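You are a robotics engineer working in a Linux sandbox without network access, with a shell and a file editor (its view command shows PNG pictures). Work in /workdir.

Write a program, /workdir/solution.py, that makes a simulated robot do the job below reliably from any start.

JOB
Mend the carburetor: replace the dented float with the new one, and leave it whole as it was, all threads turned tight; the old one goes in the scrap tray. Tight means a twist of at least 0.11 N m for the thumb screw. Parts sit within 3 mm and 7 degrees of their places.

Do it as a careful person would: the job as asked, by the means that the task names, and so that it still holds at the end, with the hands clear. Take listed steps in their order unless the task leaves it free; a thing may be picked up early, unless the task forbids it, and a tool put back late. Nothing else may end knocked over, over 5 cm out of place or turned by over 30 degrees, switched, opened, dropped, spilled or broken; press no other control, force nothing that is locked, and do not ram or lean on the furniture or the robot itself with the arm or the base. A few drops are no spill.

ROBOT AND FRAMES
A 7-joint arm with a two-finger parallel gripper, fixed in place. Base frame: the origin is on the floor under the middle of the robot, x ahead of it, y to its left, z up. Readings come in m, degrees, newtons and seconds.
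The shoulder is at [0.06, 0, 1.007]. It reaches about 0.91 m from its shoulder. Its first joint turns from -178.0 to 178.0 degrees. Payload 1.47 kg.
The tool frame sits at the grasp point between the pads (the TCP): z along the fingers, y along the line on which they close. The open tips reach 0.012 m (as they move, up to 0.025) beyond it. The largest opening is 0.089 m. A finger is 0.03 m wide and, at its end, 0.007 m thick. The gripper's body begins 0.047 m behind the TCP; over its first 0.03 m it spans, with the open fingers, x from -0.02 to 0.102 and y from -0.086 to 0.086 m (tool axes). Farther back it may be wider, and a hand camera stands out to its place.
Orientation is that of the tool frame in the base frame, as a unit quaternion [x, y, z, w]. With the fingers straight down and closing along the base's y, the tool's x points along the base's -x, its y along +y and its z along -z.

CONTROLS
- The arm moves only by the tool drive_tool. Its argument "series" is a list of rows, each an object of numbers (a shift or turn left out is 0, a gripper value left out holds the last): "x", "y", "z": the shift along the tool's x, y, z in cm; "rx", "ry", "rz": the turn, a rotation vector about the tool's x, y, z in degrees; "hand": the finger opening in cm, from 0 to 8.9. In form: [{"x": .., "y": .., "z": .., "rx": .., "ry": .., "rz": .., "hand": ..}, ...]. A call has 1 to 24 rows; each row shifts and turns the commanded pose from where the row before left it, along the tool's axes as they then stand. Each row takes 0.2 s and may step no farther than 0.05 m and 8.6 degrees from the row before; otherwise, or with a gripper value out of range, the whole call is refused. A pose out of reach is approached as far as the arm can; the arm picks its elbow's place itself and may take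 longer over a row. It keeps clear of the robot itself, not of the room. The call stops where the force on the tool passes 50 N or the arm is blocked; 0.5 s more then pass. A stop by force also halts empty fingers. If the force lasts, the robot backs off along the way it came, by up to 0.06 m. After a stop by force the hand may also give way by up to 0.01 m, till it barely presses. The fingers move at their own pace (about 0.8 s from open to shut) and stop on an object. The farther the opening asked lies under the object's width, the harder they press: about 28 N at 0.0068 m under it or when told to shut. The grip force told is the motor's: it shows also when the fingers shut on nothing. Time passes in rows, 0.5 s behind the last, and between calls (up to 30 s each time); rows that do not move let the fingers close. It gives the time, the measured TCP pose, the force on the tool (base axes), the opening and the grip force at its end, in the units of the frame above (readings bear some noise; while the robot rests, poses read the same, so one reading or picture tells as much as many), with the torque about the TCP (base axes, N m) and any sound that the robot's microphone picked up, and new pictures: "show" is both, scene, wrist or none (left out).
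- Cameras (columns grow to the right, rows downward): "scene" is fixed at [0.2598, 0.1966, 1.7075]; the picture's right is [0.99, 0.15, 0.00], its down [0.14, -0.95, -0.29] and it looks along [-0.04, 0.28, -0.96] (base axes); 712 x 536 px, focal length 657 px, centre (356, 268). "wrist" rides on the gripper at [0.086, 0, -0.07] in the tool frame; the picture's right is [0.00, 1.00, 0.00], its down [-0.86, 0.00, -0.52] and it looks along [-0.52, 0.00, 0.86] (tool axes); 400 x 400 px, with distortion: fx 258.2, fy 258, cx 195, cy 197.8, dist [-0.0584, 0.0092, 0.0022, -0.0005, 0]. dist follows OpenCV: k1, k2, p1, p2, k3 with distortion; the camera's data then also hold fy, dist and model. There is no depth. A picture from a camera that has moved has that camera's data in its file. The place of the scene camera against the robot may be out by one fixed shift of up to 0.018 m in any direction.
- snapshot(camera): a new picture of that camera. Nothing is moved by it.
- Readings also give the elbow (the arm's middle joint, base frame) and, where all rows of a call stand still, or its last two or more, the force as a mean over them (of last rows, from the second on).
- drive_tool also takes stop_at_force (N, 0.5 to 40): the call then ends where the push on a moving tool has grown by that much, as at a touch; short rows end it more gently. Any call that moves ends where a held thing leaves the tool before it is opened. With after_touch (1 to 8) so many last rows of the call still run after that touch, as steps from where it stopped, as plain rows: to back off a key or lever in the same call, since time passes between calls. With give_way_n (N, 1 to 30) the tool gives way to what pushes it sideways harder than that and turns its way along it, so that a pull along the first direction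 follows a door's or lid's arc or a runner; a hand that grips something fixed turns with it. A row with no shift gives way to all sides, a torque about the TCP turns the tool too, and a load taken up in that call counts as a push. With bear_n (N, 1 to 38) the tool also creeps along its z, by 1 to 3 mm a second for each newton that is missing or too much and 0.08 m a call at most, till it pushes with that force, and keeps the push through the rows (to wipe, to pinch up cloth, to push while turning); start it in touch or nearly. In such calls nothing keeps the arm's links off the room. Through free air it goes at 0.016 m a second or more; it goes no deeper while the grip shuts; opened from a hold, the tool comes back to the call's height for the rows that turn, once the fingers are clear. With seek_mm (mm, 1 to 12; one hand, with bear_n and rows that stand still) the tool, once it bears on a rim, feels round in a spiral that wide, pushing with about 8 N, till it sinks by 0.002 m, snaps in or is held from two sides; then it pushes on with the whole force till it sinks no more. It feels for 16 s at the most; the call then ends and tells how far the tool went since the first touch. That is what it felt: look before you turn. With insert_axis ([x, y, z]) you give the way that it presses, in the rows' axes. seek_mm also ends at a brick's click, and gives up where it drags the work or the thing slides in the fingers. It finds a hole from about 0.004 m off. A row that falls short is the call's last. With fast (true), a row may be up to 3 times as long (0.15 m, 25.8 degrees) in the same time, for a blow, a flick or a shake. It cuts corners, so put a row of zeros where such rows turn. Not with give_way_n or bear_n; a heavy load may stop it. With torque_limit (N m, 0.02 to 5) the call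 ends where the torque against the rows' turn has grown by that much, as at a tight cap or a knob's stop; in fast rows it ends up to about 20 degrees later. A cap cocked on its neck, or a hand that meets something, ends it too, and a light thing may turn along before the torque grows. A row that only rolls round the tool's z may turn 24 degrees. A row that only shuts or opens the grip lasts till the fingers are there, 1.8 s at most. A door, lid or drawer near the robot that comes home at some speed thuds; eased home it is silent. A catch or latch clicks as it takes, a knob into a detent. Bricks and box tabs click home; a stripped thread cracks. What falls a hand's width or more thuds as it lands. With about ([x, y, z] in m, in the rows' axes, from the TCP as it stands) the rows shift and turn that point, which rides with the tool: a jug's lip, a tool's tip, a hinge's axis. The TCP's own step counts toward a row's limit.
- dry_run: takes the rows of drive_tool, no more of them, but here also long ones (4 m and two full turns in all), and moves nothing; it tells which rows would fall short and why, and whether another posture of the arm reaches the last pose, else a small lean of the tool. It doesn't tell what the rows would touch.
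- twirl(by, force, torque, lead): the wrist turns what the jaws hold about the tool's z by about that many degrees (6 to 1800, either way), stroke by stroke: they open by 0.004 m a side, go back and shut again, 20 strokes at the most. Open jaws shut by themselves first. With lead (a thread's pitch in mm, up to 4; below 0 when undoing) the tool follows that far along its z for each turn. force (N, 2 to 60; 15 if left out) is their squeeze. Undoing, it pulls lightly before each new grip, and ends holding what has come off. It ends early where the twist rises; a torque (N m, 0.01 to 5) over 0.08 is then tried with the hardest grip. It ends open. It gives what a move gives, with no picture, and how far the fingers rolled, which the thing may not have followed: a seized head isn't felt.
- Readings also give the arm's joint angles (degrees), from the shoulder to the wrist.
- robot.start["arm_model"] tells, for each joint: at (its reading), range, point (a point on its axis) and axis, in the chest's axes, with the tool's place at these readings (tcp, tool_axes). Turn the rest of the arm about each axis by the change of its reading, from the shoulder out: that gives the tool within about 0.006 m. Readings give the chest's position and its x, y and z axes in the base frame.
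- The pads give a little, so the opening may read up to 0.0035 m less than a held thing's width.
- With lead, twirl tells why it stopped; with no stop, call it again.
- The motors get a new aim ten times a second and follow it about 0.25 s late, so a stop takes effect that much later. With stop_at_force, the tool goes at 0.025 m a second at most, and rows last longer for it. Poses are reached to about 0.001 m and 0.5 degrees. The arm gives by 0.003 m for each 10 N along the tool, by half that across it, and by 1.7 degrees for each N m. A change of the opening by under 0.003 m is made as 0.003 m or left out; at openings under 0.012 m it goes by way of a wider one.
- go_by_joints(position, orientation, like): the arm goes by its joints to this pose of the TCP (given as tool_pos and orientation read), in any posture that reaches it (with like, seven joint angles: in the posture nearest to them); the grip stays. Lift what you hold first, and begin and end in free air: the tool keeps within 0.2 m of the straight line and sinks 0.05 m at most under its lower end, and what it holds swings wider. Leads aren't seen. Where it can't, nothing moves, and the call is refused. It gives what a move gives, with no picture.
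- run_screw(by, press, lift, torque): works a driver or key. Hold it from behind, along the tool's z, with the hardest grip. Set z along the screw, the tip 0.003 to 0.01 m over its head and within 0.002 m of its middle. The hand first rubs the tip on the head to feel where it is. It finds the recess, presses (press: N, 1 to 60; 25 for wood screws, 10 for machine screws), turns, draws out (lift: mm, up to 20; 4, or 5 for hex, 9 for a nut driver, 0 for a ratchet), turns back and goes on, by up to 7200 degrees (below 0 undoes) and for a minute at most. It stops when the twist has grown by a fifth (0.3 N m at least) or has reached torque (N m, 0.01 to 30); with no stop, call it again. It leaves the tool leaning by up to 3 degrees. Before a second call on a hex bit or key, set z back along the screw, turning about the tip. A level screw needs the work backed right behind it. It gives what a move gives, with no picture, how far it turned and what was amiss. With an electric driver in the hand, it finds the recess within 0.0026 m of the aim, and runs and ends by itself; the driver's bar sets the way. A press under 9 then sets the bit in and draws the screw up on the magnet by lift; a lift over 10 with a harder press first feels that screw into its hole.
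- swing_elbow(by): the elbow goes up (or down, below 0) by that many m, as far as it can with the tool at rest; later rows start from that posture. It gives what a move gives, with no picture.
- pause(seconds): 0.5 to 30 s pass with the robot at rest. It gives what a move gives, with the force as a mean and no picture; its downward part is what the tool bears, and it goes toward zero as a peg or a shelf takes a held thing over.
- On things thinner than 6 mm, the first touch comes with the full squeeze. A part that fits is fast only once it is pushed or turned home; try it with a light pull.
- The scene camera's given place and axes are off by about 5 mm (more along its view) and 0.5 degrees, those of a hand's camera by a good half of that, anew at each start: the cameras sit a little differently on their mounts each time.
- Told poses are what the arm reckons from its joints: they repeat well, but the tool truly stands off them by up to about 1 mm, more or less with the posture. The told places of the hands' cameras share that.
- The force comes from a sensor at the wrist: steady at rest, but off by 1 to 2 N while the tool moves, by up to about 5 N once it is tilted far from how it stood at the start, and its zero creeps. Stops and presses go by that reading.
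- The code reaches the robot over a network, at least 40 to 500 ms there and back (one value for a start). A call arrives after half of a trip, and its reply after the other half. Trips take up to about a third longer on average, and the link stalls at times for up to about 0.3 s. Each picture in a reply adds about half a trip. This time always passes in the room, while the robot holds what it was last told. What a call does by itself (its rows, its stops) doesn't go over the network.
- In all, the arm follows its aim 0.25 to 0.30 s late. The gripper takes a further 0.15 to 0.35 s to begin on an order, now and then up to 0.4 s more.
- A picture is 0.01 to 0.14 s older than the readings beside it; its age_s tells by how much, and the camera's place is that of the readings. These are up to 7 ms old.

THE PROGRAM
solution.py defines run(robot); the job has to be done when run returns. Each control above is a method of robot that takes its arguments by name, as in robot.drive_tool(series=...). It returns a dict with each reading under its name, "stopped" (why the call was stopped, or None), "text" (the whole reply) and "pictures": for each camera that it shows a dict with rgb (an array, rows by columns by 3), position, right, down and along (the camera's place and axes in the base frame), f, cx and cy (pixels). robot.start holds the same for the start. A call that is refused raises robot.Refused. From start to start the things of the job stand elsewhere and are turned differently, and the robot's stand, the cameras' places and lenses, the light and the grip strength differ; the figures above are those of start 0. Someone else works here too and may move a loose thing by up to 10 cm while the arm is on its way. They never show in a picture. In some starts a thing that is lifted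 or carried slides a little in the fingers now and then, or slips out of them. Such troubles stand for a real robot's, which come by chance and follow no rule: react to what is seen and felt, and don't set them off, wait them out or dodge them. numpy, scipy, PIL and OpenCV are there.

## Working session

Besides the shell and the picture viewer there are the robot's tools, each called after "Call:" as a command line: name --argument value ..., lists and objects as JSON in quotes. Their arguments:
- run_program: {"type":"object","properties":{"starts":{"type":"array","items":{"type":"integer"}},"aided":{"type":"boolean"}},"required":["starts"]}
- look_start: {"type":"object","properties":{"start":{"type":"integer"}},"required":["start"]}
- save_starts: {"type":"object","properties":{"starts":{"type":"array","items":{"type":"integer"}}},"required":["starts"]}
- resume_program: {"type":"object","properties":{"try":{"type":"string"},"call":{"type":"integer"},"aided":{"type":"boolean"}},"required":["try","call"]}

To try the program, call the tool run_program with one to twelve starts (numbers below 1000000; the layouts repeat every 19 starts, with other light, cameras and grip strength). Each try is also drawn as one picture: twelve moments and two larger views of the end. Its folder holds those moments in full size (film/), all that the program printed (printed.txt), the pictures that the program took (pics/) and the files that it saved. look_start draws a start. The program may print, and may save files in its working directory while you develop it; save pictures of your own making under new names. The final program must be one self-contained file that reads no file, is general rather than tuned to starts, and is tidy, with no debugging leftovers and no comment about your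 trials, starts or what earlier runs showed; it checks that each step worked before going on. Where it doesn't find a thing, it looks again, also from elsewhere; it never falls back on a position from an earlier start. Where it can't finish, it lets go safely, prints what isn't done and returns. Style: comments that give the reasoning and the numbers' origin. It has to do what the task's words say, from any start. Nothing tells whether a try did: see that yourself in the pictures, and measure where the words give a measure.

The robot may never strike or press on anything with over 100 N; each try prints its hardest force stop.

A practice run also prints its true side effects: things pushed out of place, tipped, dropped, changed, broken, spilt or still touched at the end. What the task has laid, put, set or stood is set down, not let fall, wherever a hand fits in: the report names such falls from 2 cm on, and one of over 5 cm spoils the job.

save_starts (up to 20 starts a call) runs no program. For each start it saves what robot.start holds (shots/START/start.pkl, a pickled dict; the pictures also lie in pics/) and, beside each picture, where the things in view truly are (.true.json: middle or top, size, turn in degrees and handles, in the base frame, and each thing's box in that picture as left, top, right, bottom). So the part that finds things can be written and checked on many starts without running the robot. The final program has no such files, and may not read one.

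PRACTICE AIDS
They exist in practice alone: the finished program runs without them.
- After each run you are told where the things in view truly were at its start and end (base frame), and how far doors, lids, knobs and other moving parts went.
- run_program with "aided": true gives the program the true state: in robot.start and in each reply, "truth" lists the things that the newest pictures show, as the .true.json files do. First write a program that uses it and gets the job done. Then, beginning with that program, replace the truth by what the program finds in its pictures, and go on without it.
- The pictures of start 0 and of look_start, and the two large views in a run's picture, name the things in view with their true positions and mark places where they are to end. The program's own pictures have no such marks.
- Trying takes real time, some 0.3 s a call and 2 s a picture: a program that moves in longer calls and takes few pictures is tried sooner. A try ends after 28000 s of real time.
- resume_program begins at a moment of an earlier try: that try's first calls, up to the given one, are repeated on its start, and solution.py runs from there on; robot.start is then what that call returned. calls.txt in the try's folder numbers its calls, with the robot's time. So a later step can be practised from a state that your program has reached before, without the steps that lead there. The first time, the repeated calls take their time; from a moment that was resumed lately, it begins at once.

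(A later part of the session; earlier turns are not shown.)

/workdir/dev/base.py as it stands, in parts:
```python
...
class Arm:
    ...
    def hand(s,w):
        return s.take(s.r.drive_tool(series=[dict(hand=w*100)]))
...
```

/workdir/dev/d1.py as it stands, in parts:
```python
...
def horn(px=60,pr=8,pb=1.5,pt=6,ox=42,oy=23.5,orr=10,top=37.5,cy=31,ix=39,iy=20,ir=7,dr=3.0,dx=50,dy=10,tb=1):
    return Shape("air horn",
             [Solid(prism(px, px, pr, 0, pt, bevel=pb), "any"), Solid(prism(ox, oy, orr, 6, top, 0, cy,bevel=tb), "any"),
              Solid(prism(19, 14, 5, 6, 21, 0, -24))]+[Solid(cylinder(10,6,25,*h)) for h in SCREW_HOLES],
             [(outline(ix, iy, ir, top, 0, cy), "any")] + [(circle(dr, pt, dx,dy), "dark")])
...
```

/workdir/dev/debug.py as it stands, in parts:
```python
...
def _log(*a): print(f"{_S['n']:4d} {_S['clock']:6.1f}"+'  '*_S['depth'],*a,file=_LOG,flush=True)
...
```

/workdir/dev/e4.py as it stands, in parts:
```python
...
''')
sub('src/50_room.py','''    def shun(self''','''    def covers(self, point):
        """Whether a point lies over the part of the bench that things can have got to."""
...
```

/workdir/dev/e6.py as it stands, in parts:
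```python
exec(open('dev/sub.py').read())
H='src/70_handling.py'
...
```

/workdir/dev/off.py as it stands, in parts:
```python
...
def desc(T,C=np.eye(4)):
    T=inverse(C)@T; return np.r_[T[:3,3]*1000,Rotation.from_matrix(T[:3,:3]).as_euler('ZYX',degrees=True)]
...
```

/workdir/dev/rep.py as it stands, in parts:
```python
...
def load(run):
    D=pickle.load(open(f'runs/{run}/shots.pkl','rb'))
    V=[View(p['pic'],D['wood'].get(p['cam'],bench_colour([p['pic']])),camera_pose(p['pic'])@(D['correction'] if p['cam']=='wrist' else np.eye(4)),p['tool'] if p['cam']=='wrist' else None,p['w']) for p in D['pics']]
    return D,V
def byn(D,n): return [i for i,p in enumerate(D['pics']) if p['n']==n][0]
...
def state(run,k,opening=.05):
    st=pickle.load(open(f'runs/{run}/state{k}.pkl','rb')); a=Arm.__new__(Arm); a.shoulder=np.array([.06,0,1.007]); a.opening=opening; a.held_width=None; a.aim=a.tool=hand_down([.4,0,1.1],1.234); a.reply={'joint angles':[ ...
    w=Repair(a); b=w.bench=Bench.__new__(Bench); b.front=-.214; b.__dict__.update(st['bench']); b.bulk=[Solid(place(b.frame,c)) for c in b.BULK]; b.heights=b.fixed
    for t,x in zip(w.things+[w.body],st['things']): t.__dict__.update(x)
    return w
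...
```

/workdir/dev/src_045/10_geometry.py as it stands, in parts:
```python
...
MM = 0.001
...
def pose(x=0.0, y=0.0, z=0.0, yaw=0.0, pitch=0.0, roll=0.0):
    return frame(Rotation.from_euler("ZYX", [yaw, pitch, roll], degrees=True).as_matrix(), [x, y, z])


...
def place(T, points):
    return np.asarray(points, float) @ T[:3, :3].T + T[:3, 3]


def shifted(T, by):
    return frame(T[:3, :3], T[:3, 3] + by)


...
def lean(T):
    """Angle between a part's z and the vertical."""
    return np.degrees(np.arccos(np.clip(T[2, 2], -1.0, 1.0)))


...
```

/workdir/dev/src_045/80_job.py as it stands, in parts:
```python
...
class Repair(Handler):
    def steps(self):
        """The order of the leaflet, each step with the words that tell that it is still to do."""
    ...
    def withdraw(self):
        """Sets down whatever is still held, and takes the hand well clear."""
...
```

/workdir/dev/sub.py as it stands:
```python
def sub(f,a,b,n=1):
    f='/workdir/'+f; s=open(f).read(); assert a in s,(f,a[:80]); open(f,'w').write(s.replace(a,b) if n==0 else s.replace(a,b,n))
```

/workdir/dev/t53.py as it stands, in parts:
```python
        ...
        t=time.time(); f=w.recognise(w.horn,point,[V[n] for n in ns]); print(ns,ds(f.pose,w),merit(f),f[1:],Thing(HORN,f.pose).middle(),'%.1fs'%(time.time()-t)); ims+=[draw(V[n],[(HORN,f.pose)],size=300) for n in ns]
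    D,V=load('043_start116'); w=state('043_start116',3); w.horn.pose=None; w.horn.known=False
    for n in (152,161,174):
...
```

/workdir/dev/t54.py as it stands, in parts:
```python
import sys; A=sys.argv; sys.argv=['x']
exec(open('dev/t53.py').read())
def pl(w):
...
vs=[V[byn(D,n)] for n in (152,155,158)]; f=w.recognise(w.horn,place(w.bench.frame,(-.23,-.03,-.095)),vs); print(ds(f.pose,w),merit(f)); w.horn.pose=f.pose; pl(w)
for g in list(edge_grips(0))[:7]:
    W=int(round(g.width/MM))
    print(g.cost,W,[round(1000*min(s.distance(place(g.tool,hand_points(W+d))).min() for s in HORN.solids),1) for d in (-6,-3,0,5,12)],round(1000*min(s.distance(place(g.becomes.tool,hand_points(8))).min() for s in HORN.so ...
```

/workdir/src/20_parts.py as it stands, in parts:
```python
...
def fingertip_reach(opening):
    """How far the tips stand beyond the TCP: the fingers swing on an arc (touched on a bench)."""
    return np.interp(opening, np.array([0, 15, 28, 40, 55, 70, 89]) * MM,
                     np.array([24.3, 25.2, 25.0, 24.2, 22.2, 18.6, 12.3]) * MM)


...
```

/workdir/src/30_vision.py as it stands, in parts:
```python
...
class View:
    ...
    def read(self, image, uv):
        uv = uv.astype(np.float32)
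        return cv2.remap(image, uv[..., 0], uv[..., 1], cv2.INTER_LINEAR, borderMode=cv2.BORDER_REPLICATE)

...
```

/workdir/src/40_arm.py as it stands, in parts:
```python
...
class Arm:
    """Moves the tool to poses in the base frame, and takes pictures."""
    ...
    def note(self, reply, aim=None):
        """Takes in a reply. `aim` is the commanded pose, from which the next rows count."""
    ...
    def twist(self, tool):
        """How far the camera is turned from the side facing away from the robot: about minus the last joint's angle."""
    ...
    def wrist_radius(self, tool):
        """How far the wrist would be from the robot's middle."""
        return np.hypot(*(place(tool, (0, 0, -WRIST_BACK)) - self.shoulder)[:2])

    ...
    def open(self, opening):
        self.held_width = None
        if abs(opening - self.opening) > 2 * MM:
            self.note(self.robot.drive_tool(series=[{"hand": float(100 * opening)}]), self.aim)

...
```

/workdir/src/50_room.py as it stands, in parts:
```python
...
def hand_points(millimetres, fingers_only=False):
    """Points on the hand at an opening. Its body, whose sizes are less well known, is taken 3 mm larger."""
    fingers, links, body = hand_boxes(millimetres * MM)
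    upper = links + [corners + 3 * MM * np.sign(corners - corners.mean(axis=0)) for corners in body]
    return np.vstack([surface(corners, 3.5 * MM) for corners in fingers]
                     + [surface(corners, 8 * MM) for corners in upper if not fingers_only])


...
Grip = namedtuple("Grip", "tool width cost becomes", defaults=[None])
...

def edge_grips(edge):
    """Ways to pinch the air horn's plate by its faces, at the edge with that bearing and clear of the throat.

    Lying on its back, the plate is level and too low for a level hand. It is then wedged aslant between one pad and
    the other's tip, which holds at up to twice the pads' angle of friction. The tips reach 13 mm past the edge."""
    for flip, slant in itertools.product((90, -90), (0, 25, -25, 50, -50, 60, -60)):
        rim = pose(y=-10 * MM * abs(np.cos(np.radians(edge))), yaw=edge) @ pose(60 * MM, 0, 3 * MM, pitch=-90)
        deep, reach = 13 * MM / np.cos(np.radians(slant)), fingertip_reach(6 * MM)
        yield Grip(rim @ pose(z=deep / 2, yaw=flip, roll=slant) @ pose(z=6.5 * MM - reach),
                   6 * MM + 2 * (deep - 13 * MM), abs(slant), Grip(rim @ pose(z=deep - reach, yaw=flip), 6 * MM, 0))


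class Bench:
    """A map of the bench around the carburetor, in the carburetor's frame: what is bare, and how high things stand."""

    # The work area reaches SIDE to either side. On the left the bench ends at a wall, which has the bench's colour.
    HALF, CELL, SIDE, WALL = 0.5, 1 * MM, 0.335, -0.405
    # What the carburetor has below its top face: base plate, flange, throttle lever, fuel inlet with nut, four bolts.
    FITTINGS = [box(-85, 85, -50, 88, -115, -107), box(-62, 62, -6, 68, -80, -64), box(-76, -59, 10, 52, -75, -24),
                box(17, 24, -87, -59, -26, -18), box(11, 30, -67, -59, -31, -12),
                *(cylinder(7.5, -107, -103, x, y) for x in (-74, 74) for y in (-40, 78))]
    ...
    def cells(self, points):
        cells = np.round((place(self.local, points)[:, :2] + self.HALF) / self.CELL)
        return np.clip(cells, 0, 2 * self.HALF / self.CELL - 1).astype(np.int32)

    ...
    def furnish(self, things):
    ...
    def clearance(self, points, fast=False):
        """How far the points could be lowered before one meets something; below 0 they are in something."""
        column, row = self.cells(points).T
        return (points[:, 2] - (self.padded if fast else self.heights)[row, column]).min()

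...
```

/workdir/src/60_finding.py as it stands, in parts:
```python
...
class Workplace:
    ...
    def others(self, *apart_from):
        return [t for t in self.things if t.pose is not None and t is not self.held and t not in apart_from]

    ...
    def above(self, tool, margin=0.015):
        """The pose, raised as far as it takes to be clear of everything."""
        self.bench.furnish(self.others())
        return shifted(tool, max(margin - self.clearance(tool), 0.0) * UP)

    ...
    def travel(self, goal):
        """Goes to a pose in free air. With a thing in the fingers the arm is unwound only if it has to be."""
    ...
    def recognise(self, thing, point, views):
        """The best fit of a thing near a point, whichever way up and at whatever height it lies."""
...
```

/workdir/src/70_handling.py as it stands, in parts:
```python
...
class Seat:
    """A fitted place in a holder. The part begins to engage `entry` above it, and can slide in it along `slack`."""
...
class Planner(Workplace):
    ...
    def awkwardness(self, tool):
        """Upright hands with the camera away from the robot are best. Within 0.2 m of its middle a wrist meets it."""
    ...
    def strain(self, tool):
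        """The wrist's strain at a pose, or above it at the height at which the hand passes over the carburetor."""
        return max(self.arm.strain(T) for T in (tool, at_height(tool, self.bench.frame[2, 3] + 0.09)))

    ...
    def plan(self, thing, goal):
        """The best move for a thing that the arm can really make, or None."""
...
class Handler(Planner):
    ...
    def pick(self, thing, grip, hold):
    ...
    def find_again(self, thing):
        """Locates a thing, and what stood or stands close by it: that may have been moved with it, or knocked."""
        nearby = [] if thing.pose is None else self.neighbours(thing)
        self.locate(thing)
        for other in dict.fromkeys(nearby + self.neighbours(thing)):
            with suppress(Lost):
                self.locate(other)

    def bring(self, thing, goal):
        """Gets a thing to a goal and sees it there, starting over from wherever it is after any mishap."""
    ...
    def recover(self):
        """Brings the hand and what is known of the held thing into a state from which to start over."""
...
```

```bash
cd /workdir; cat > /tmp/e.py <<'E'
exec(open('dev/sub.py').read())
s=open('src/50_room.py').read(); a=s.index('    for flip, slant in itertools.product((90, -90)'); b=s.index('class Bench:')
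s=s[:a]+'''    rim = pose(y=0.0 if edge % 180 else -10 * MM, yaw=edge) @ pose(60 * MM, 0, 3 * MM, pitch=-90)
    for flip, slant in itertools.product((90, -90), (0, 25, -25, 50, -50, 60, -60)):
        cos, sin, reach = np.cos(np.radians(slant)), abs(np.sin(np.radians(slant))), fingertip_reach(6 * MM)
        depth, width = 13 * MM / cos, (6.3 + 13 * sin) * MM / cos
        yield Grip(rim @ pose(z=depth / 2, yaw=flip, roll=slant) @ pose(z=6.5 * MM - reach), width, abs(slant),
                   Grip(rim @ pose(z=depth - reach, yaw=flip), 6 * MM, 0))


'''+s[b:]
open('src/50_room.py','w').write(s)
E
python3 /tmp/e.py; cat > dev/t55.py <<'E'
import sys; A=sys.argv; sys.argv=['x']
exec(open('dev/t53.py').read())
D,V=load('043_start116'); w=state('043_start116',3); w.horn.pose=None; w.horn.known=False
vs=[V[byn(D,n)] for n in (152,155,158)]; f=w.recognise(w.horn,place(w.bench.frame,(-.23,-.03,-.095)),vs); w.horn.pose=f.pose; w.bench.furnish(w.others(w.horn))
print(place(w.bench.local,w.arm.shoulder),desc(w.tray.pose,w.bench.frame))
for e in (0,180,-90):
  for g in edge_grips(e):
    T=f.pose@g.tool
    if 180-lean(T)<60:
        P=place(T,hand_points(round(g.width/MM)+8)); c,r=w.bench.cells(P).T; k=(P[:,2]-w.bench.heights[r,c]).argmin()
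        print(e,g.cost,desc(T,w.bench.frame),'awk %.0f strain %.0f clear %.1f'%(w.awkwardness(T),w.strain(T),1000*w.bench.clearance(P)),place(w.bench.local,P[k]).round(3),'tw %.0f rad %.2f'%(w.arm.twist(T),w.arm.wrist_radius(T)))
E
OMP_NUM_THREADS=1 timeout 560 python3 -u dev/t55.py
```

```text
[ 0.12 -0.47  0.17] [-337.53   48.67 -115.   -158.5    -0.      0.  ]
0 50 [-276.77  -77.07  -73.41  120.42  -15.    140.  ] awk 44 strain 0 clear -1863.3 [-0.41 -0.16  0.02] tw -27 rad 0.58
0 60 [-271.8   -74.7   -71.66  120.42  -15.    150.  ] awk 34 strain 0 clear -1771.6 [-0.41 -0.19  0.11] tw -23 rad 0.56
0 50 [-276.77  -77.07  -73.41  -59.58   15.   -140.  ] awk 63 strain 0 clear -1863.3 [-0.41 -0.16  0.02] tw 153 rad 0.58
0 60 [-271.8   -74.7   -71.66  -59.58   15.   -150.  ] awk 55 strain 0 clear -1771.6 [-0.41 -0.19  0.11] tw 157 rad 0.56
180 50 [-170.59  -14.73  -73.41  -59.58   15.    140.  ] awk inf strain 0 clear -51.0 [-0.06 -0.06 -0.05] tw -170 rad 0.51
180 60 [-175.08  -17.91  -71.66  -59.58   15.    150.  ] awk inf strain 0 clear -17.5 [-0.07  0.02 -0.04] tw -174 rad 0.50
180 50 [-170.59  -14.73  -73.41  120.42  -15.   -140.  ] awk 43 strain 0 clear -47.6 [-0.06  0.03 -0.05] tw 10 rad 0.51
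180 60 [-175.08  -17.91  -71.66  120.42  -15.   -150.  ] awk 34 strain 0 clear -17.5 [-0.07  0.02 -0.04] tw 6 rad 0.50
-90 50 [-198.47  -88.85  -86.75 -149.58   -0.    125.  ] awk inf strain inf clear -10.1 [-0.17 -0.15 -0.12] tw 80 rad 0.30
-90 60 [-200.91  -84.69  -83.58 -149.58   -0.    135.  ] awk inf strain inf clear -5.6 [-0.21 -0.1  -0.12] tw 81 rad 0.34
-90 50 [-198.47  -88.85  -86.75   30.42    0.   -125.  ] awk inf strain inf clear -10.1 [-0.17 -0.15 -0.12] tw -100 rad 0.30
-90 60 [-200.91  -84.69  -83.58   30.42    0.   -135.  ] awk inf strain inf clear -5.6 [-0.21 -0.1  -0.12] tw -99 rad 0.34
```

```bash
cd /workdir; cat > /tmp/e.py <<'E'
exec(open('dev/sub.py').read())
s=open('src/50_room.py').read(); a=s.index('def edge_grips'); b=s.index('class Bench:')
s=s[:a]+'''def edge_grips(edge):
    """Ways to pinch the air horn's plate by its faces, at the edge with that bearing and clear of the throat.

    Lying on its back, the plate is level and too low for a level hand. It is then wedged at a slant between one pad and
    the other's tip, which holds at up to twice the pads' angle of friction. The hand can also lean along the edge."""
    rim = pose(y=0.0 if edge % 180 else -15 * MM, yaw=edge) @ pose(60 * MM, 0, 3 * MM, pitch=-90)
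    for flip, slant, along in itertools.product((90, -90), (0, 25, -25, 50, -50, 60, -60), (0, 30, -30)):
        # The tips reach 13 mm past the edge; leaning, they meet it with a corner, which is given 3 mm more.
        past, corner_ahead = (16 * MM, 7.5 * MM) if along else (13 * MM, 0.0)
        behind = pose(z=-corner_ahead, pitch=along) @ pose(z=-fingertip_reach(6 * MM))
        cos, sin = np.cos(np.radians(slant)), abs(np.sin(np.radians(slant)))
        yield Grip(rim @ pose(z=past / cos / 2, yaw=flip, roll=slant) @ pose(z=past / 2) @ behind,
                   (6.3 * MM + past * sin) / cos, abs(slant) + abs(along),
                   Grip(rim @ pose(z=past / cos, yaw=flip) @ behind, 6 * MM, 0))


'''+s[b:]
open('src/50_room.py','w').write(s)
E
python3 /tmp/e.py; sed -i 's/list(edge_grips(0))\[:7\]/list(edge_grips(0))[:21]/; s/round(1000\*min/float(round(1000*min/g; s/for s in HORN.solids),1)/for s in HORN.solids),1))/g' dev/t54.py;  OMP_NUM_THREADS=1 timeout 560 python3 -u dev/t54.py
cat > dev/exp_horn.py <<'E'
def _exp(robot):
    import zlib
    rng=np.random.default_rng(FAULT_SEED)
    w=Repair(Arm(robot)); arm=w.arm; L=w.steps(); C=w.bench.frame
    if not RESUME: raise SystemExit
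    horn=w.horn
    for trial in range(TRIALS):
        _S['k']=None
        try:
            w.unreachable=[]
            if not horn.known: w.find_again(horn)
            w.bench.furnish(w.others(horn))
            m=w.plan(horn,Seat(w.body,np.eye(4),7*MM)); w.pick(m.thing,m.grip,m.start)
            a=m.end.pose@m.grip.tool; b=rng.choice([rng.uniform(-30,20),rng.uniform(160,215)]); r=rng.uniform(.062,.10)
            P=w.above(shifted(a,C[:3,:3]@(r*pose(yaw=b)[:3,0])),.012)
            w.travel(P); _log('EXP drop at',round(b),round(r*1000))
            arm.robot.drive_tool(series=[{'hand':7.0}])
            arm.note(arm.robot.pause(seconds=2)) if not setattr(arm,'held_width',None) else 0
            n0=_S['n']; w.recover(); where='?'
        except Trouble as e:
            _log('EXP setup failed',e); break
        try:
            w.find_again(horn); where=_d(horn.pose)+' lean %.0f'%lean(horn.pose); _pk.dump([{a:v for a,v in t.__dict__.items() if a!='shape'} for t in w.things+[w.body]],open(f'drop{trial}.pkl','wb'))
            w.bring(horn,Seat(w.body,np.eye(4),7*MM)); res='ok'
        except Trouble as e:
            res='FAIL '+str(e)
        _log('EXP',trial,'->',where,res,'calls',_S['n']-n0,'n',n0); print(trial,where,res)
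        if res!='ok': break
    w.withdraw()
_run0=_exp
TRIALS=4
E
grep -n "STEP 3" runs/044_start1{17,18,19,20,21,22,23,25,26,27,28}/log.txt | cut -c1-70; sed -n 1,3p runs/044_start126/calls.txt
```

```text
0.8968609865470852
takes [(180, 0, 12), (180, 30, 43), (180, 30, 42), (180, 25, 38), (180, 55, 111), (180, 25, 37), (180, 55, 51), (180, 55, 50), (180, 0, 3), (180, 30, 33), (180, 30, 32), (180, 25, 28)]
[array([ 0.18, -0.03]), array([-0.18, -0.1 ]), array([ 0.23, -0.03]), array([-0.24, -0.1 ]), array([-0.14, -0.13])]
Tipping 0 2.5035617452235615 0.018000000000000002 35.926610059702504 [133.28  29.13  16.66 109.72   0.   180.  ] [215.49 -26.15  -5.43  29.88   0.   145.  ] [247.75 -52.18 -65.85 -60.12  55.    -0.  ] 0.09283185005187988
[-230.  -35.  -81.] up [ 0.    0.26 -0.97] 0.9018492176386913
takes [(0, 90, 63), (180, 80, 40), (180, 90, 32)]
[array([ 0.21, -0.04]), array([ 0.24, -0.09]), array([ 0.19, -0.1 ]), array([ 0.17, -0.01]), array([ 0.24, -0.01])]
Tipping 80 40.125112864276886 0.041 46.51143150126056 [-174.42   -9.39  -69.52  139.37    8.39 -141.13] [206.99 -45.78 -11.73  26.74  24.18 141.04] [233.11 -68.07 -65.85 -44.94  55.    -0.  ] 0.07350993156433105
0 6 [-3.0, -1.8, -0.3, 2.2, 5.7] 0.7
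30 6 [-3.0, -1.8, -0.3, 2.2, 5.7] 0.7
30 6 [-3.0, -1.8, -0.3, 2.2, 5.7] 0.7
25 13 [-2.6, -1.3, -0.0, 2.2, 5.4] 0.7
55 14 [-2.8, -1.5, -0.2, 2.1, 5.3] 0.7
55 14 [-2.8, -1.5, -0.2, 2.1, 5.3] 0.7
25 13 [-2.9, -1.6, -0.3, 1.9, 5.1] 0.7
55 14 [-3.1, -1.8, -0.5, 1.8, 5.0] 0.7
55 14 [-3.1, -1.8, -0.5, 1.8, 5.0] 0.7
50 25 [-2.2, -1.2, -0.2, 1.5, 4.1] 0.7
80 29 [-2.0, -1.0, 0.0, 1.8, 4.4] 0.7
80 29 [-2.0, -1.0, 0.0, 1.8, 4.4] 0.7
50 25 [-2.5, -1.5, -0.5, 1.2, 3.8] 0.7
80 29 [-2.3, -1.3, -0.3, 1.5, 2.7] 0.7
80 29 [-2.3, -2.8, -3.4, -2.9, -3.2] 0.7
60 35 [-1.6, -0.7, 0.2, 1.8, 4.3] 0.7
90 40 [-1.4, -0.5, 0.4, 2.2, 4.6] 0.7
90 40 [-1.4, -0.5, 0.4, 2.2, 4.6] 0.7
60 35 [-1.9, -1.0, -0.1, 0.7, -1.0] 0.7
90 40 [-2.4, -2.5, -2.4, -4.1, -6.7] 0.7
90 40 [-5.5, -5.6, -5.9, -6.0, -5.4] 0.7
runs/044_start119/log.txt:156: 146  572.9 #### STEP 3 lift off the air
runs/044_start120/log.txt:146: 131  535.8 #### STEP 3 lift off the air
runs/044_start121/log.txt:156: 149  571.8 #### STEP 3 lift off the air
runs/044_start122/log.txt:143: 128  527.6 #### STEP 3 lift off the air
runs/044_start123/log.txt:151: 144  555.1 #### STEP 3 lift off the air
runs/044_start125/log.txt:236: 218  648.1 #### STEP 3 lift off the air
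runs/044_start126/log.txt:145: 130  533.0 #### STEP 3 lift off the air
runs/044_start127/log.txt:148: 139  552.4 #### STEP 3 lift off the air
runs/044_start128/log.txt:156: 150  602.1 #### STEP 3 lift off the air
1 1.2 s drive_tool
2 3.8 s go_by_joints
3 4.7 s drive_toolgrep: runs/044_start117/log.txt: No such file or directory
grep: runs/044_start118/log.txt: No such file or directory
```

```bash
cd /workdir; cat > /tmp/e.py <<'E'
exec(open('dev/sub.py').read())
sub('src/50_room.py','''    for flip, slant, along in itertools.product((90, -90), (0, 25, -25, 50, -50, 60, -60), (0, 30, -30)):''','''    for flip, slant, along in itertools.product((1, -1), (0, 25, 50, 60), (0, 30, -30)):''')
sub('src/50_room.py','''abs(np.sin(np.radians(slant)))
        yield Grip(rim @ pose(z=past / cos / 2, yaw=flip, roll=slant) @ pose(z=past / 2) @ behind,
                   (6.3 * MM + past * sin) / cos, abs(slant) + abs(along),
                   Grip(rim @ pose(z=past / cos, yaw=flip) @ behind, 6 * MM, 0))''','''np.sin(np.radians(slant))
        yield Grip(rim @ pose(z=past / cos / 2, yaw=90 * flip, roll=slant * flip) @ pose(z=past / 2) @ behind,
                   (6.3 * MM + past * sin) / cos, slant + abs(along),
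                   Grip(rim @ pose(z=past / cos, yaw=90 * flip) @ behind, 6 * MM, 0))''')
E
python3 /tmp/e.py; OMP_NUM_THREADS=1 timeout 560 python3 -u dev/t54.py | cut -c1-200 | sed -n '4p;8p;15,21p'; dev/build.sh "$(cat dev/exp_horn.py)" "RESUME='/workdir/runs/044_start126/state3.pkl'" "FAULT_SEED=1"
```

```text
Tipping 0 2.5035617452235615 0.018000000000000002 35.926610059702504 [133.28  29.13  16.66 109.72   0.   180.  ] [215.49 -26.15  -5.43  29.88   0.   145.  ] [247.75 -52.18 -65.85 -60.12  55.    -0.  ]
Tipping 80 40.125112864276886 0.041 46.51143150126056 [-174.42   -9.39  -69.52  139.37    8.39 -141.13] [206.99 -45.78 -11.73  26.74  24.18 141.04] [233.11 -68.07 -65.85 -44.94  55.    -0.  ] 0.067032
50 25 [-2.2, -1.2, -0.2, 1.5, 4.1] 0.7
80 29 [-2.0, -1.0, 0.0, 1.8, 4.4] 0.7
80 29 [-2.0, -1.0, 0.0, 1.8, 4.4] 0.7
60 35 [-1.6, -0.7, 0.2, 1.8, 4.3] 0.7
90 40 [-1.4, -0.5, 0.4, 2.2, 4.6] 0.7
90 40 [-1.4, -0.5, 0.4, 2.2, 4.6] 0.7
0 6 [-3.0, -1.8, -0.3, 2.2, 5.7] 0.7
2471 lines
```

Call:
resume_program --try "044_start126" --call 130 --aided true

```text
start 126: the program ran to its end; ended at 5614 s after 1655 calls; force stops 0; side effects: none; picture: runs/048_start126/film.png
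truly, at the start (base frame, m): new float middle [0.343, 0.338, 0.73], turned -88.0 degrees; air horn middle [0.344, 0.457, 0.854], turned -45.0 degrees; thumb screw middle [0.28, 0.464, 0.843], turned -45.0 degrees; thumb screw middle [0.351, 0.393, 0.843], turned -45.0 degrees; scrap top [0.219, 0.387, 0.724], turned -157.0 degrees; scrap tray middle [0.219, 0.387, 0.734], turned -157.0 degrees
truly, at the end (base frame, m): new float middle [0.343, 0.338, 0.73], turned -88.0 degrees; bowl baffle middle [0.327, 0.44, 0.84], turned -45.0 degrees; air horn middle [0.415, 0.388, 0.783], turned -46.0 degrees; thumb screw middle [0.516, 0.42, 0.74], turned -150.0 degrees; thumb screw middle [0.546, 0.388, 0.74], turned -137.0 degrees; dented float middle [0.325, 0.438, 0.816], turned -45.0 degrees; scrap top [0.219, 0.387, 0.724], turned -157.0 degrees; scrap tray middle [0.219, 0.387, 0.734], turned -157.0 degrees; screw block middle [0.531, 0.404, 0.729], turned -46.0 degrees; leaflet middle [0.532, 0.741, 0.853], turned -52.0 degrees
0 [-1.6 3.3 -36.1 | -179.1 0.0 0.0] lean 0 FAIL there is no way to take the air horn
```

```bash
cd /workdir; grep -n "EXP\|recognise\|!!\|= plan\|> locate" runs/048_start126/log.txt | cut -c1-190 | head -50; grep -n "= search" runs/048_start126/log.txt | cut -c1-170 | head -24
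```

```text
1: 131    0.0 = plan air horn Seat  grip [-0.0 31.0 39.6 | 180.0 0.0 180.0] cost 0.0+4+4 tool [0.0 31.0 39.6 | -180.0 0.0 -180.0] to [0.0 31.0 39.6 | -180.0 0.0 -180.0] open 0.06 -> Seat cpu
17: 146  555.1 EXP drop at -4 98
20: 148  559.1 > locate air horn
43: 158  578.5   = recognise air horn [62.6 3.6 -55.0 | -101.3 90.0 -98.6] 0.40 cpu 11.3
70: 170  621.6   = recognise air horn [61.8 2.2 -55.0 | -75.3 90.0 -74.0] 0.47 cpu 13.6
95: 182  658.0   = recognise air horn [-0.5 10.7 -6.5 | 113.5 59.9 -137.7] 0.47 cpu 12.8
122: 194  708.4   = recognise air horn [-7.3 5.7 22.4 | -90.9 -0.0 0.0] 0.38 cpu 13.3
147: 206  743.3   = recognise air horn [8.5 8.1 -40.8 | -1.5 -0.0 165.0] 0.46 cpu 12.7
174: 218  792.6   = recognise air horn [-1.6 3.3 -36.1 | -179.1 0.0 0.0] 0.59 cpu 12.2
199: 230  824.9   = recognise air horn [61.7 5.7 -55.0 | -77.9 90.0 -69.4] 0.48 cpu 13.7
226: 242  873.4   = recognise air horn [7.3 6.7 -23.4 | -0.3 -0.0 -0.0] 0.53 cpu 11.6
248: 251  904.3   = recognise air horn [-33.7 -45.6 -60.2 | 87.8 61.0 180.0] 0.32 cpu 12.9
281: 269  954.5   = recognise air horn [-113.8 250.2 -54.9 | -6.4 -0.0 -99.0] 0.48 cpu 11.6
312: 287  987.4   = recognise air horn [-146.6 258.3 -55.0 | 97.1 -90.0 166.5] 0.34 cpu 9.3
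339: 299 1036.3   = recognise air horn [-0.3 4.7 -32.9 | -179.2 0.0 0.0] 0.58 cpu 12.4
375: 314 1091.8   = recognise air horn [61.2 4.9 -55.0 | -79.8 90.0 -71.7] 0.44 cpu 14.1
397: 323 1123.3   = recognise air horn [7.9 7.7 -41.4 | -2.5 -0.0 165.0] 0.48 cpu 12.9
424: 335 1171.3   = recognise air horn [305.8 9.9 57.9 | -179.6 0.0 0.0] 0.28 cpu 9.9
448: 346 1201.5   = recognise air horn [312.3 -17.7 -115.0 | -89.5 -0.0 0.0] 0.27 cpu 12.7
497: 380 1262.8   = recognise air horn [-164.0 279.1 -60.2 | -96.7 61.0 -180.0] 0.36 cpu 10.6
501: 383 1262.8 > locate new float
517: 393 1299.8   = recognise new float [78.8 -89.2 -104.7 | -42.0 -0.0 -0.0] 0.82 cpu 23.7
518: 393 1299.8 > locate screw block
528: 402 1334.9   = recognise screw block [170.5 94.0 -115.0 | 179.3 0.0 0.0] 1.00 cpu 1.0
530: 402 1334.9   = plan air horn Seat None cpu 1.3
531: 402 1334.9   > locate air horn
567: 417 1376.0     = recognise air horn [61.5 5.9 -55.0 | -84.5 90.0 -76.1] 0.47 cpu 14.9
592: 429 1412.8     = recognise air horn [5.3 7.5 -39.8 | -99.6 -43.8 4.9] 0.46 cpu 14.5
619: 441 1461.7     = recognise air horn [62.8 2.4 -55.0 | -83.7 90.0 -83.1] 0.44 cpu 15.3
641: 450 1497.8     = recognise air horn [4.5 13.6 16.6 | -0.6 -0.0 -0.0] 0.33 cpu 13.9
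668: 462 1549.1     = recognise air horn [7.7 8.2 -41.5 | -2.2 -0.0 165.0] 0.43 cpu 13.3
693: 474 1581.9     = recognise air horn [61.3 2.5 -60.8 | -82.1 90.0 -79.2] 0.45 cpu 15.2
720: 486 1637.6     = recognise air horn [-4.5 -4.7 -65.9 | -172.7 -0.0 0.0] 0.30 cpu 12.9
742: 495 1669.6     = recognise air horn [0.0 -0.7 -7.7 | -0.1 -0.0 -0.0] 0.54 cpu 12.7
778: 516 1724.3     = recognise air horn [-114.9 279.8 -42.7 | -97.1 61.0 -180.0] 0.41 cpu 12.0
813: 538 1765.2     = recognise air horn [-83.0 277.6 -44.6 | -100.5 61.0 -180.0] 0.48 cpu 12.9
842: 552 1821.0     = recognise air horn [372.5 7.8 -54.9 | 87.8 0.0 -99.0] 0.29 cpu 14.3
871: 568 1858.9     = recognise air horn [38.4 250.5 -59.0 | -100.7 63.4 175.5] 0.53 cpu 10.5
898: 580 1905.6     = recognise air horn [61.4 5.2 -55.0 | -85.5 90.0 -76.9] 0.44 cpu 15.3
920: 589 1938.7     = recognise air horn [-0.3 4.0 -34.8 | -179.5 0.0 0.0] 0.53 cpu 14.5
950: 604 1991.1     = recognise air horn [363.5 60.5 -55.0 | 94.1 -90.0 -17.7] 0.25 cpu 13.4
993: 633 2048.8     = recognise air horn [-94.2 268.1 -49.0 | -100.3 61.0 -180.0] 0.35 cpu 11.7
1024: 651 2082.1     = recognise air horn [-173.5 259.5 -55.0 | -89.9 90.0 -172.6] 0.37 cpu 11.3
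1025: 652 2082.1   = plan air horn Seat  grip [-0.0 31.0 39.6 | 180.0 0.0 180.0] cost 0.0+4+4 tool [0.1 30.3 31.9 | 179.9 0.0 -180.0] to [0.0 31.0 39.6 | -180.0 0.0 -180.0] open 0.06 -> Seat
1037: 661 2110.2   !! pick air horn Missed the fingers did not close on the air horn
1039: 662 2112.3   > locate air horn
1062: 672 2132.6     = recognise air horn [3.2 73.8 -55.0 | 94.7 -90.0 171.7] 0.23 cpu 12.1
1089: 684 2180.2     = recognise air horn [3.6 12.4 19.6 | 3.3 -0.0 165.0] 0.47 cpu 13.6
1125: 699 2237.5     = recognise air horn [5.0 -7.5 60.8 | 1.0 0.0 165.0] 0.35 cpu 14.2
1147: 708 2270.6     = recognise air horn [53.3 -208.8 -81.4 | 153.8 0.0 165.0] 0.22 cpu 14.4
24: 152  565.6   = search air horn [108.8 -55.1 -105.1 | 90.3 0.0 -0.0]0.20 [108.0 -54.9 -105.1 | -0.8 -0.0 -0.0]0.12 cpu 0.7
25: 152  565.6   = search air horn [136.7 -54.4 -77.5 | 89.9 0.0 165.0]0.16 [140.3 -52.6 -77.5 | 179.0 0.0 165.0]0.15 cpu 0.6
26: 152  565.6   = search air horn [176.3 32.7 -54.9 | 178.5 0.0 -99.0]0.18 [180.2 32.0 -54.9 | -1.4 -0.0 -99.0]0.10 cpu 0.6
27: 152  565.6   = search air horn [62.9 2.8 -55.0 | -84.2 90.0 -81.5]0.46 [173.6 47.6 -55.0 | -85.5 90.0 -178.7]0.14 cpu 0.6
28: 152  565.6   = search air horn [61.3 -0.3 -55.0 | 85.8 -90.0 94.3]0.62 cpu 0.7
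29: 152  565.6   = search air horn [93.7 0.5 -60.2 | -1.1 61.0 180.0]0.34 [89.7 1.4 -60.2 | -176.0 61.0 -180.0]0.24 cpu 0.6
30: 152  565.6   = search air horn [88.4 16.2 -60.2 | 3.1 -61.0 180.0]0.29 [176.8 60.5 -60.2 | -80.9 -61.0 180.0]0.08 cpu 0.5
35: 158  578.5     = search air horn  cpu 0.6
36: 158  578.5     = search air horn [119.8 -3.0 -45.7 | -90.2 -0.0 165.0]0.30 [125.6 -1.4 -45.7 | 91.4 0.0 165.0]0.20 cpu 0.5
37: 158  578.5     = search air horn [176.7 33.1 -54.4 | 177.8 0.0 -99.0]0.18 [180.0 32.0 -54.4 | -1.4 -0.0 -99.0]0.10 cpu 0.7
38: 158  578.5     = search air horn [62.9 2.8 -55.0 | -84.2 90.0 -81.5]0.46 [173.6 47.6 -55.0 | -85.5 90.0 -178.7]0.14 cpu 0.5
39: 158  578.5     = search air horn [61.3 -0.3 -55.0 | 85.8 -90.0 94.3]0.62 cpu 0.6
40: 158  578.5     = search air horn [89.3 2.7 -53.5 | 179.3 61.0 -180.0]0.22 [178.5 57.2 -53.5 | -83.5 61.0 180.0]0.06 cpu 0.6
41: 158  578.5     = search air horn [92.4 3.0 -53.5 | 3.7 -61.0 180.0]0.20 [176.9 57.4 -53.5 | -82.6 -61.0 180.0]0.06 cpu 0.6
46: 161  592.8   = search air horn [60.8 -4.9 -55.0 | 98.2 -90.0 82.1]0.55 [62.1 3.8 -55.0 | -84.8 90.0 -82.4]0.48 cpu 4.2
47: 161  592.8   = search air horn [111.2 -66.0 50.1 | -179.9 0.0 -99.0]0.50 [235.3 -26.3 -10.0 | -177.9 0.0 0.0]0.33 cpu 4.4
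48: 161  592.8   = search air horn [80.0 40.8 72.0 | 94.3 -90.0 -4.1]0.47 [36.8 -4.1 45.6 | -86.6 -0.0 165.0]0.47 cpu 4.8
51: 164  608.7   = search air horn [125.9 -55.8 -73.4 | 90.0 0.0 -0.0]0.25 [126.1 -52.6 -73.4 | -179.7 0.0 0.0]0.25 cpu 0.7
52: 164  608.7   = search air horn [120.2 1.4 -45.7 | -179.5 0.0 165.0]0.31 [120.1 1.2 -45.7 | -90.3 -0.0 165.0]0.30 cpu 0.5
53: 164  608.7   = search air horn [169.1 32.5 -54.4 | 179.5 0.0 -99.0]0.30 [172.0 32.6 -54.4 | -1.2 -0.0 -99.0]0.17 cpu 0.7
54: 164  608.7   = search air horn [61.2 2.2 -55.0 | -87.0 90.0 -85.3]0.50 [164.9 49.4 -55.0 | -84.7 90.0 -175.5]0.11 cpu 0.6
55: 164  608.7   = search air horn [60.1 -0.3 -55.0 | 93.8 -90.0 85.9]0.46 [-23.0 66.3 -55.0 | 94.8 -90.0 174.8]0.03 cpu 0.5
56: 164  608.7   = search air horn [125.0 21.3 -53.5 | -91.3 61.0 -180.0]0.33 [125.3 21.8 -53.5 | 93.2 61.0 180.0]0.16 cpu 0.6
57: 164  608.7   = search air horn [167.9 75.5 -53.5 | -4.0 -61.0 180.0]0.10 [169.1 74.6 -53.5 | -93.0 -61.0 -180.0]0.06 cpu 0.5
```

View /workdir/runs/048_start126/film.png

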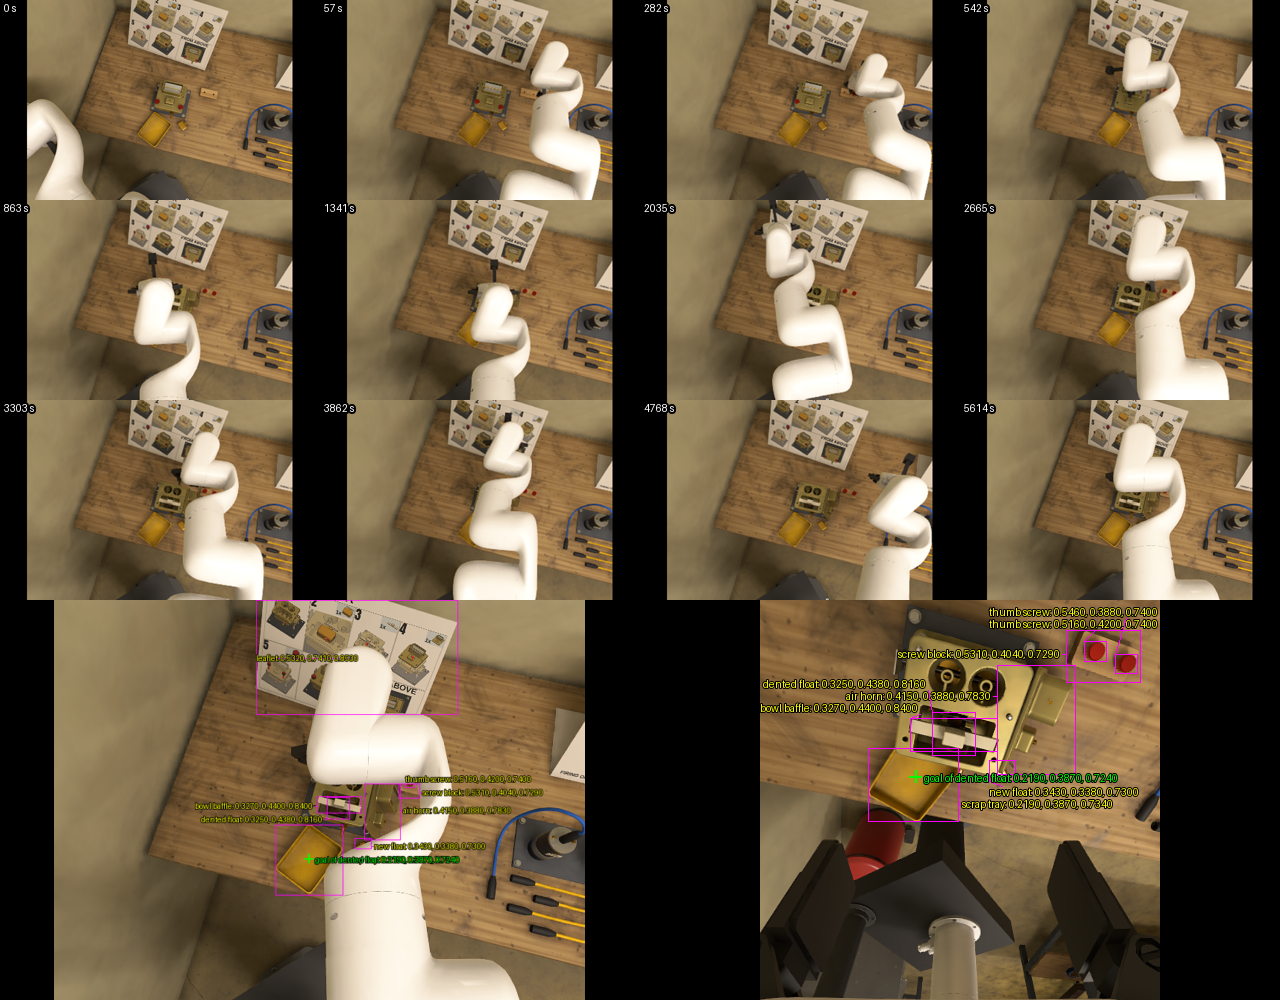

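```bash
cd /workdir && ls src dev | head -120 && wc -l src/*.py && cat dev/exp_horn.py && cat dev/build.sh
```

```text
dev:
L.sh
S.sh
ba.py
base.py
build.sh
c1.npy
c19.npy
c20.npy
c22.npy
c23.npy
c24.npy
c25.npy
c26.npy
c29.npy
c32.npy
c33.npy
c34.npy
c35.npy
caltest.py
col.py
d1.py
d2.py
d3.py
debug.py
dims.py
e1.py
e2.py
e3.py
e4.py
e5.py
e6.py
exp_drop.py
exp_hand.py
exp_horn.py
exp_resume.py
exp_side.py
geo.py
ik.py
lg.sh
mont.py
off.py
pm.py
pm2.py
rep.py
solution_045.py
src_016
src_018
src_021
src_024
src_030
src_032
src_038
src_043
src_044
src_045
src_cave
sub.py
t1.py
t10.py
t11.py
t12.py
t13.py
t14.py
t15.py
t16.py
t17.py
t18.py
t19.py
t2.py
t20.py
t21.py
t22.py
t23.py
t24.py
t25.py
t26.py
t27.py
t28.py
t29.py
t3.py
t30.py
t31.py
t32.py
t33.py
t34.py
t35.py
t4.py
t40.py
t41.py
t42.py
t43.py
t44.py
t45.py
t5.py
t50.py
t51.py
t52.py
t53.py
t54.py
t55.py
t6.py
t7.py
t8.py
t9.py
tr.sh
x1.py

src:
00_head.py
10_geometry.py
20_parts.py
30_vision.py
40_arm.py
50_room.py
60_finding.py
70_handling.py
80_job.py
     7 src/00_head.py
   140 src/10_geometry.py
   186 src/20_parts.py
   400 src/30_vision.py
   196 src/40_arm.py
   232 src/50_room.py
   368 src/60_finding.py
   676 src/70_handling.py
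    74 src/80_job.py
  2279 total
def _exp(robot):
    import zlib
    rng=np.random.default_rng(FAULT_SEED)
    w=Repair(Arm(robot)); arm=w.arm; L=w.steps(); C=w.bench.frame
    if not RESUME: raise SystemExit
    horn=w.horn
    for trial in range(TRIALS):
        _S['k']=None
        try:
            w.unreachable=[]
            if not horn.known: w.find_again(horn)
            w.bench.furnish(w.others(horn))
            m=w.plan(horn,Seat(w.body,np.eye(4),7*MM)); w.pick(m.thing,m.grip,m.start)
            a=m.end.pose@m.grip.tool; b=rng.choice([rng.uniform(-30,20),rng.uniform(160,215)]); r=rng.uniform(.062,.10)
            P=w.above(shifted(a,C[:3,:3]@(r*pose(yaw=b)[:3,0])),.012)
            w.travel(P); _log('EXP drop at',round(b),round(r*1000))
            arm.robot.drive_tool(series=[{'hand':7.0}])
            arm.note(arm.robot.pause(seconds=2)) if not setattr(arm,'held_width',None) else 0
            n0=_S['n']; w.recover(); where='?'
        except Trouble as e:
            _log('EXP setup failed',e); break
        try:
            w.find_again(horn); where=_d(horn.pose)+' lean %.0f'%lean(horn.pose); _pk.dump([{a:v for a,v in t.__dict__.items() if a!='shape'} for t in w.things+[w.body]],open(f'drop{trial}.pkl','wb'))
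            w.bring(horn,Seat(w.body,np.eye(4),7*MM)); res='ok'
        except Trouble as e:
            res='FAIL '+str(e)
        _log('EXP',trial,'->',where,res,'calls',_S['n']-n0,'n',n0); print(trial,where,res)
        if res!='ok': break
    w.withdraw()
_run0=_exp
TRIALS=4
#!/bin/bash
# usage: build.sh [final] | build.sh [python lines appended]
cd /workdir
python3 - "$@" <<'P'
import sys,glob
s='\n\n'.join(open(f).read().strip('\n')+'\n' for f in sorted(glob.glob('src/[0-9]*.py')))
s=s.replace('"""\n\n\nimport','"""\n\nimport')
if sys.argv[1:]!=['final']: s+=open('dev/debug.py').read()+'\n'.join(sys.argv[1:])+'\n'
open('solution.py','w').write(s); compile(s,'solution.py','exec'); print(len(s.split('\n')),'lines')
P
```

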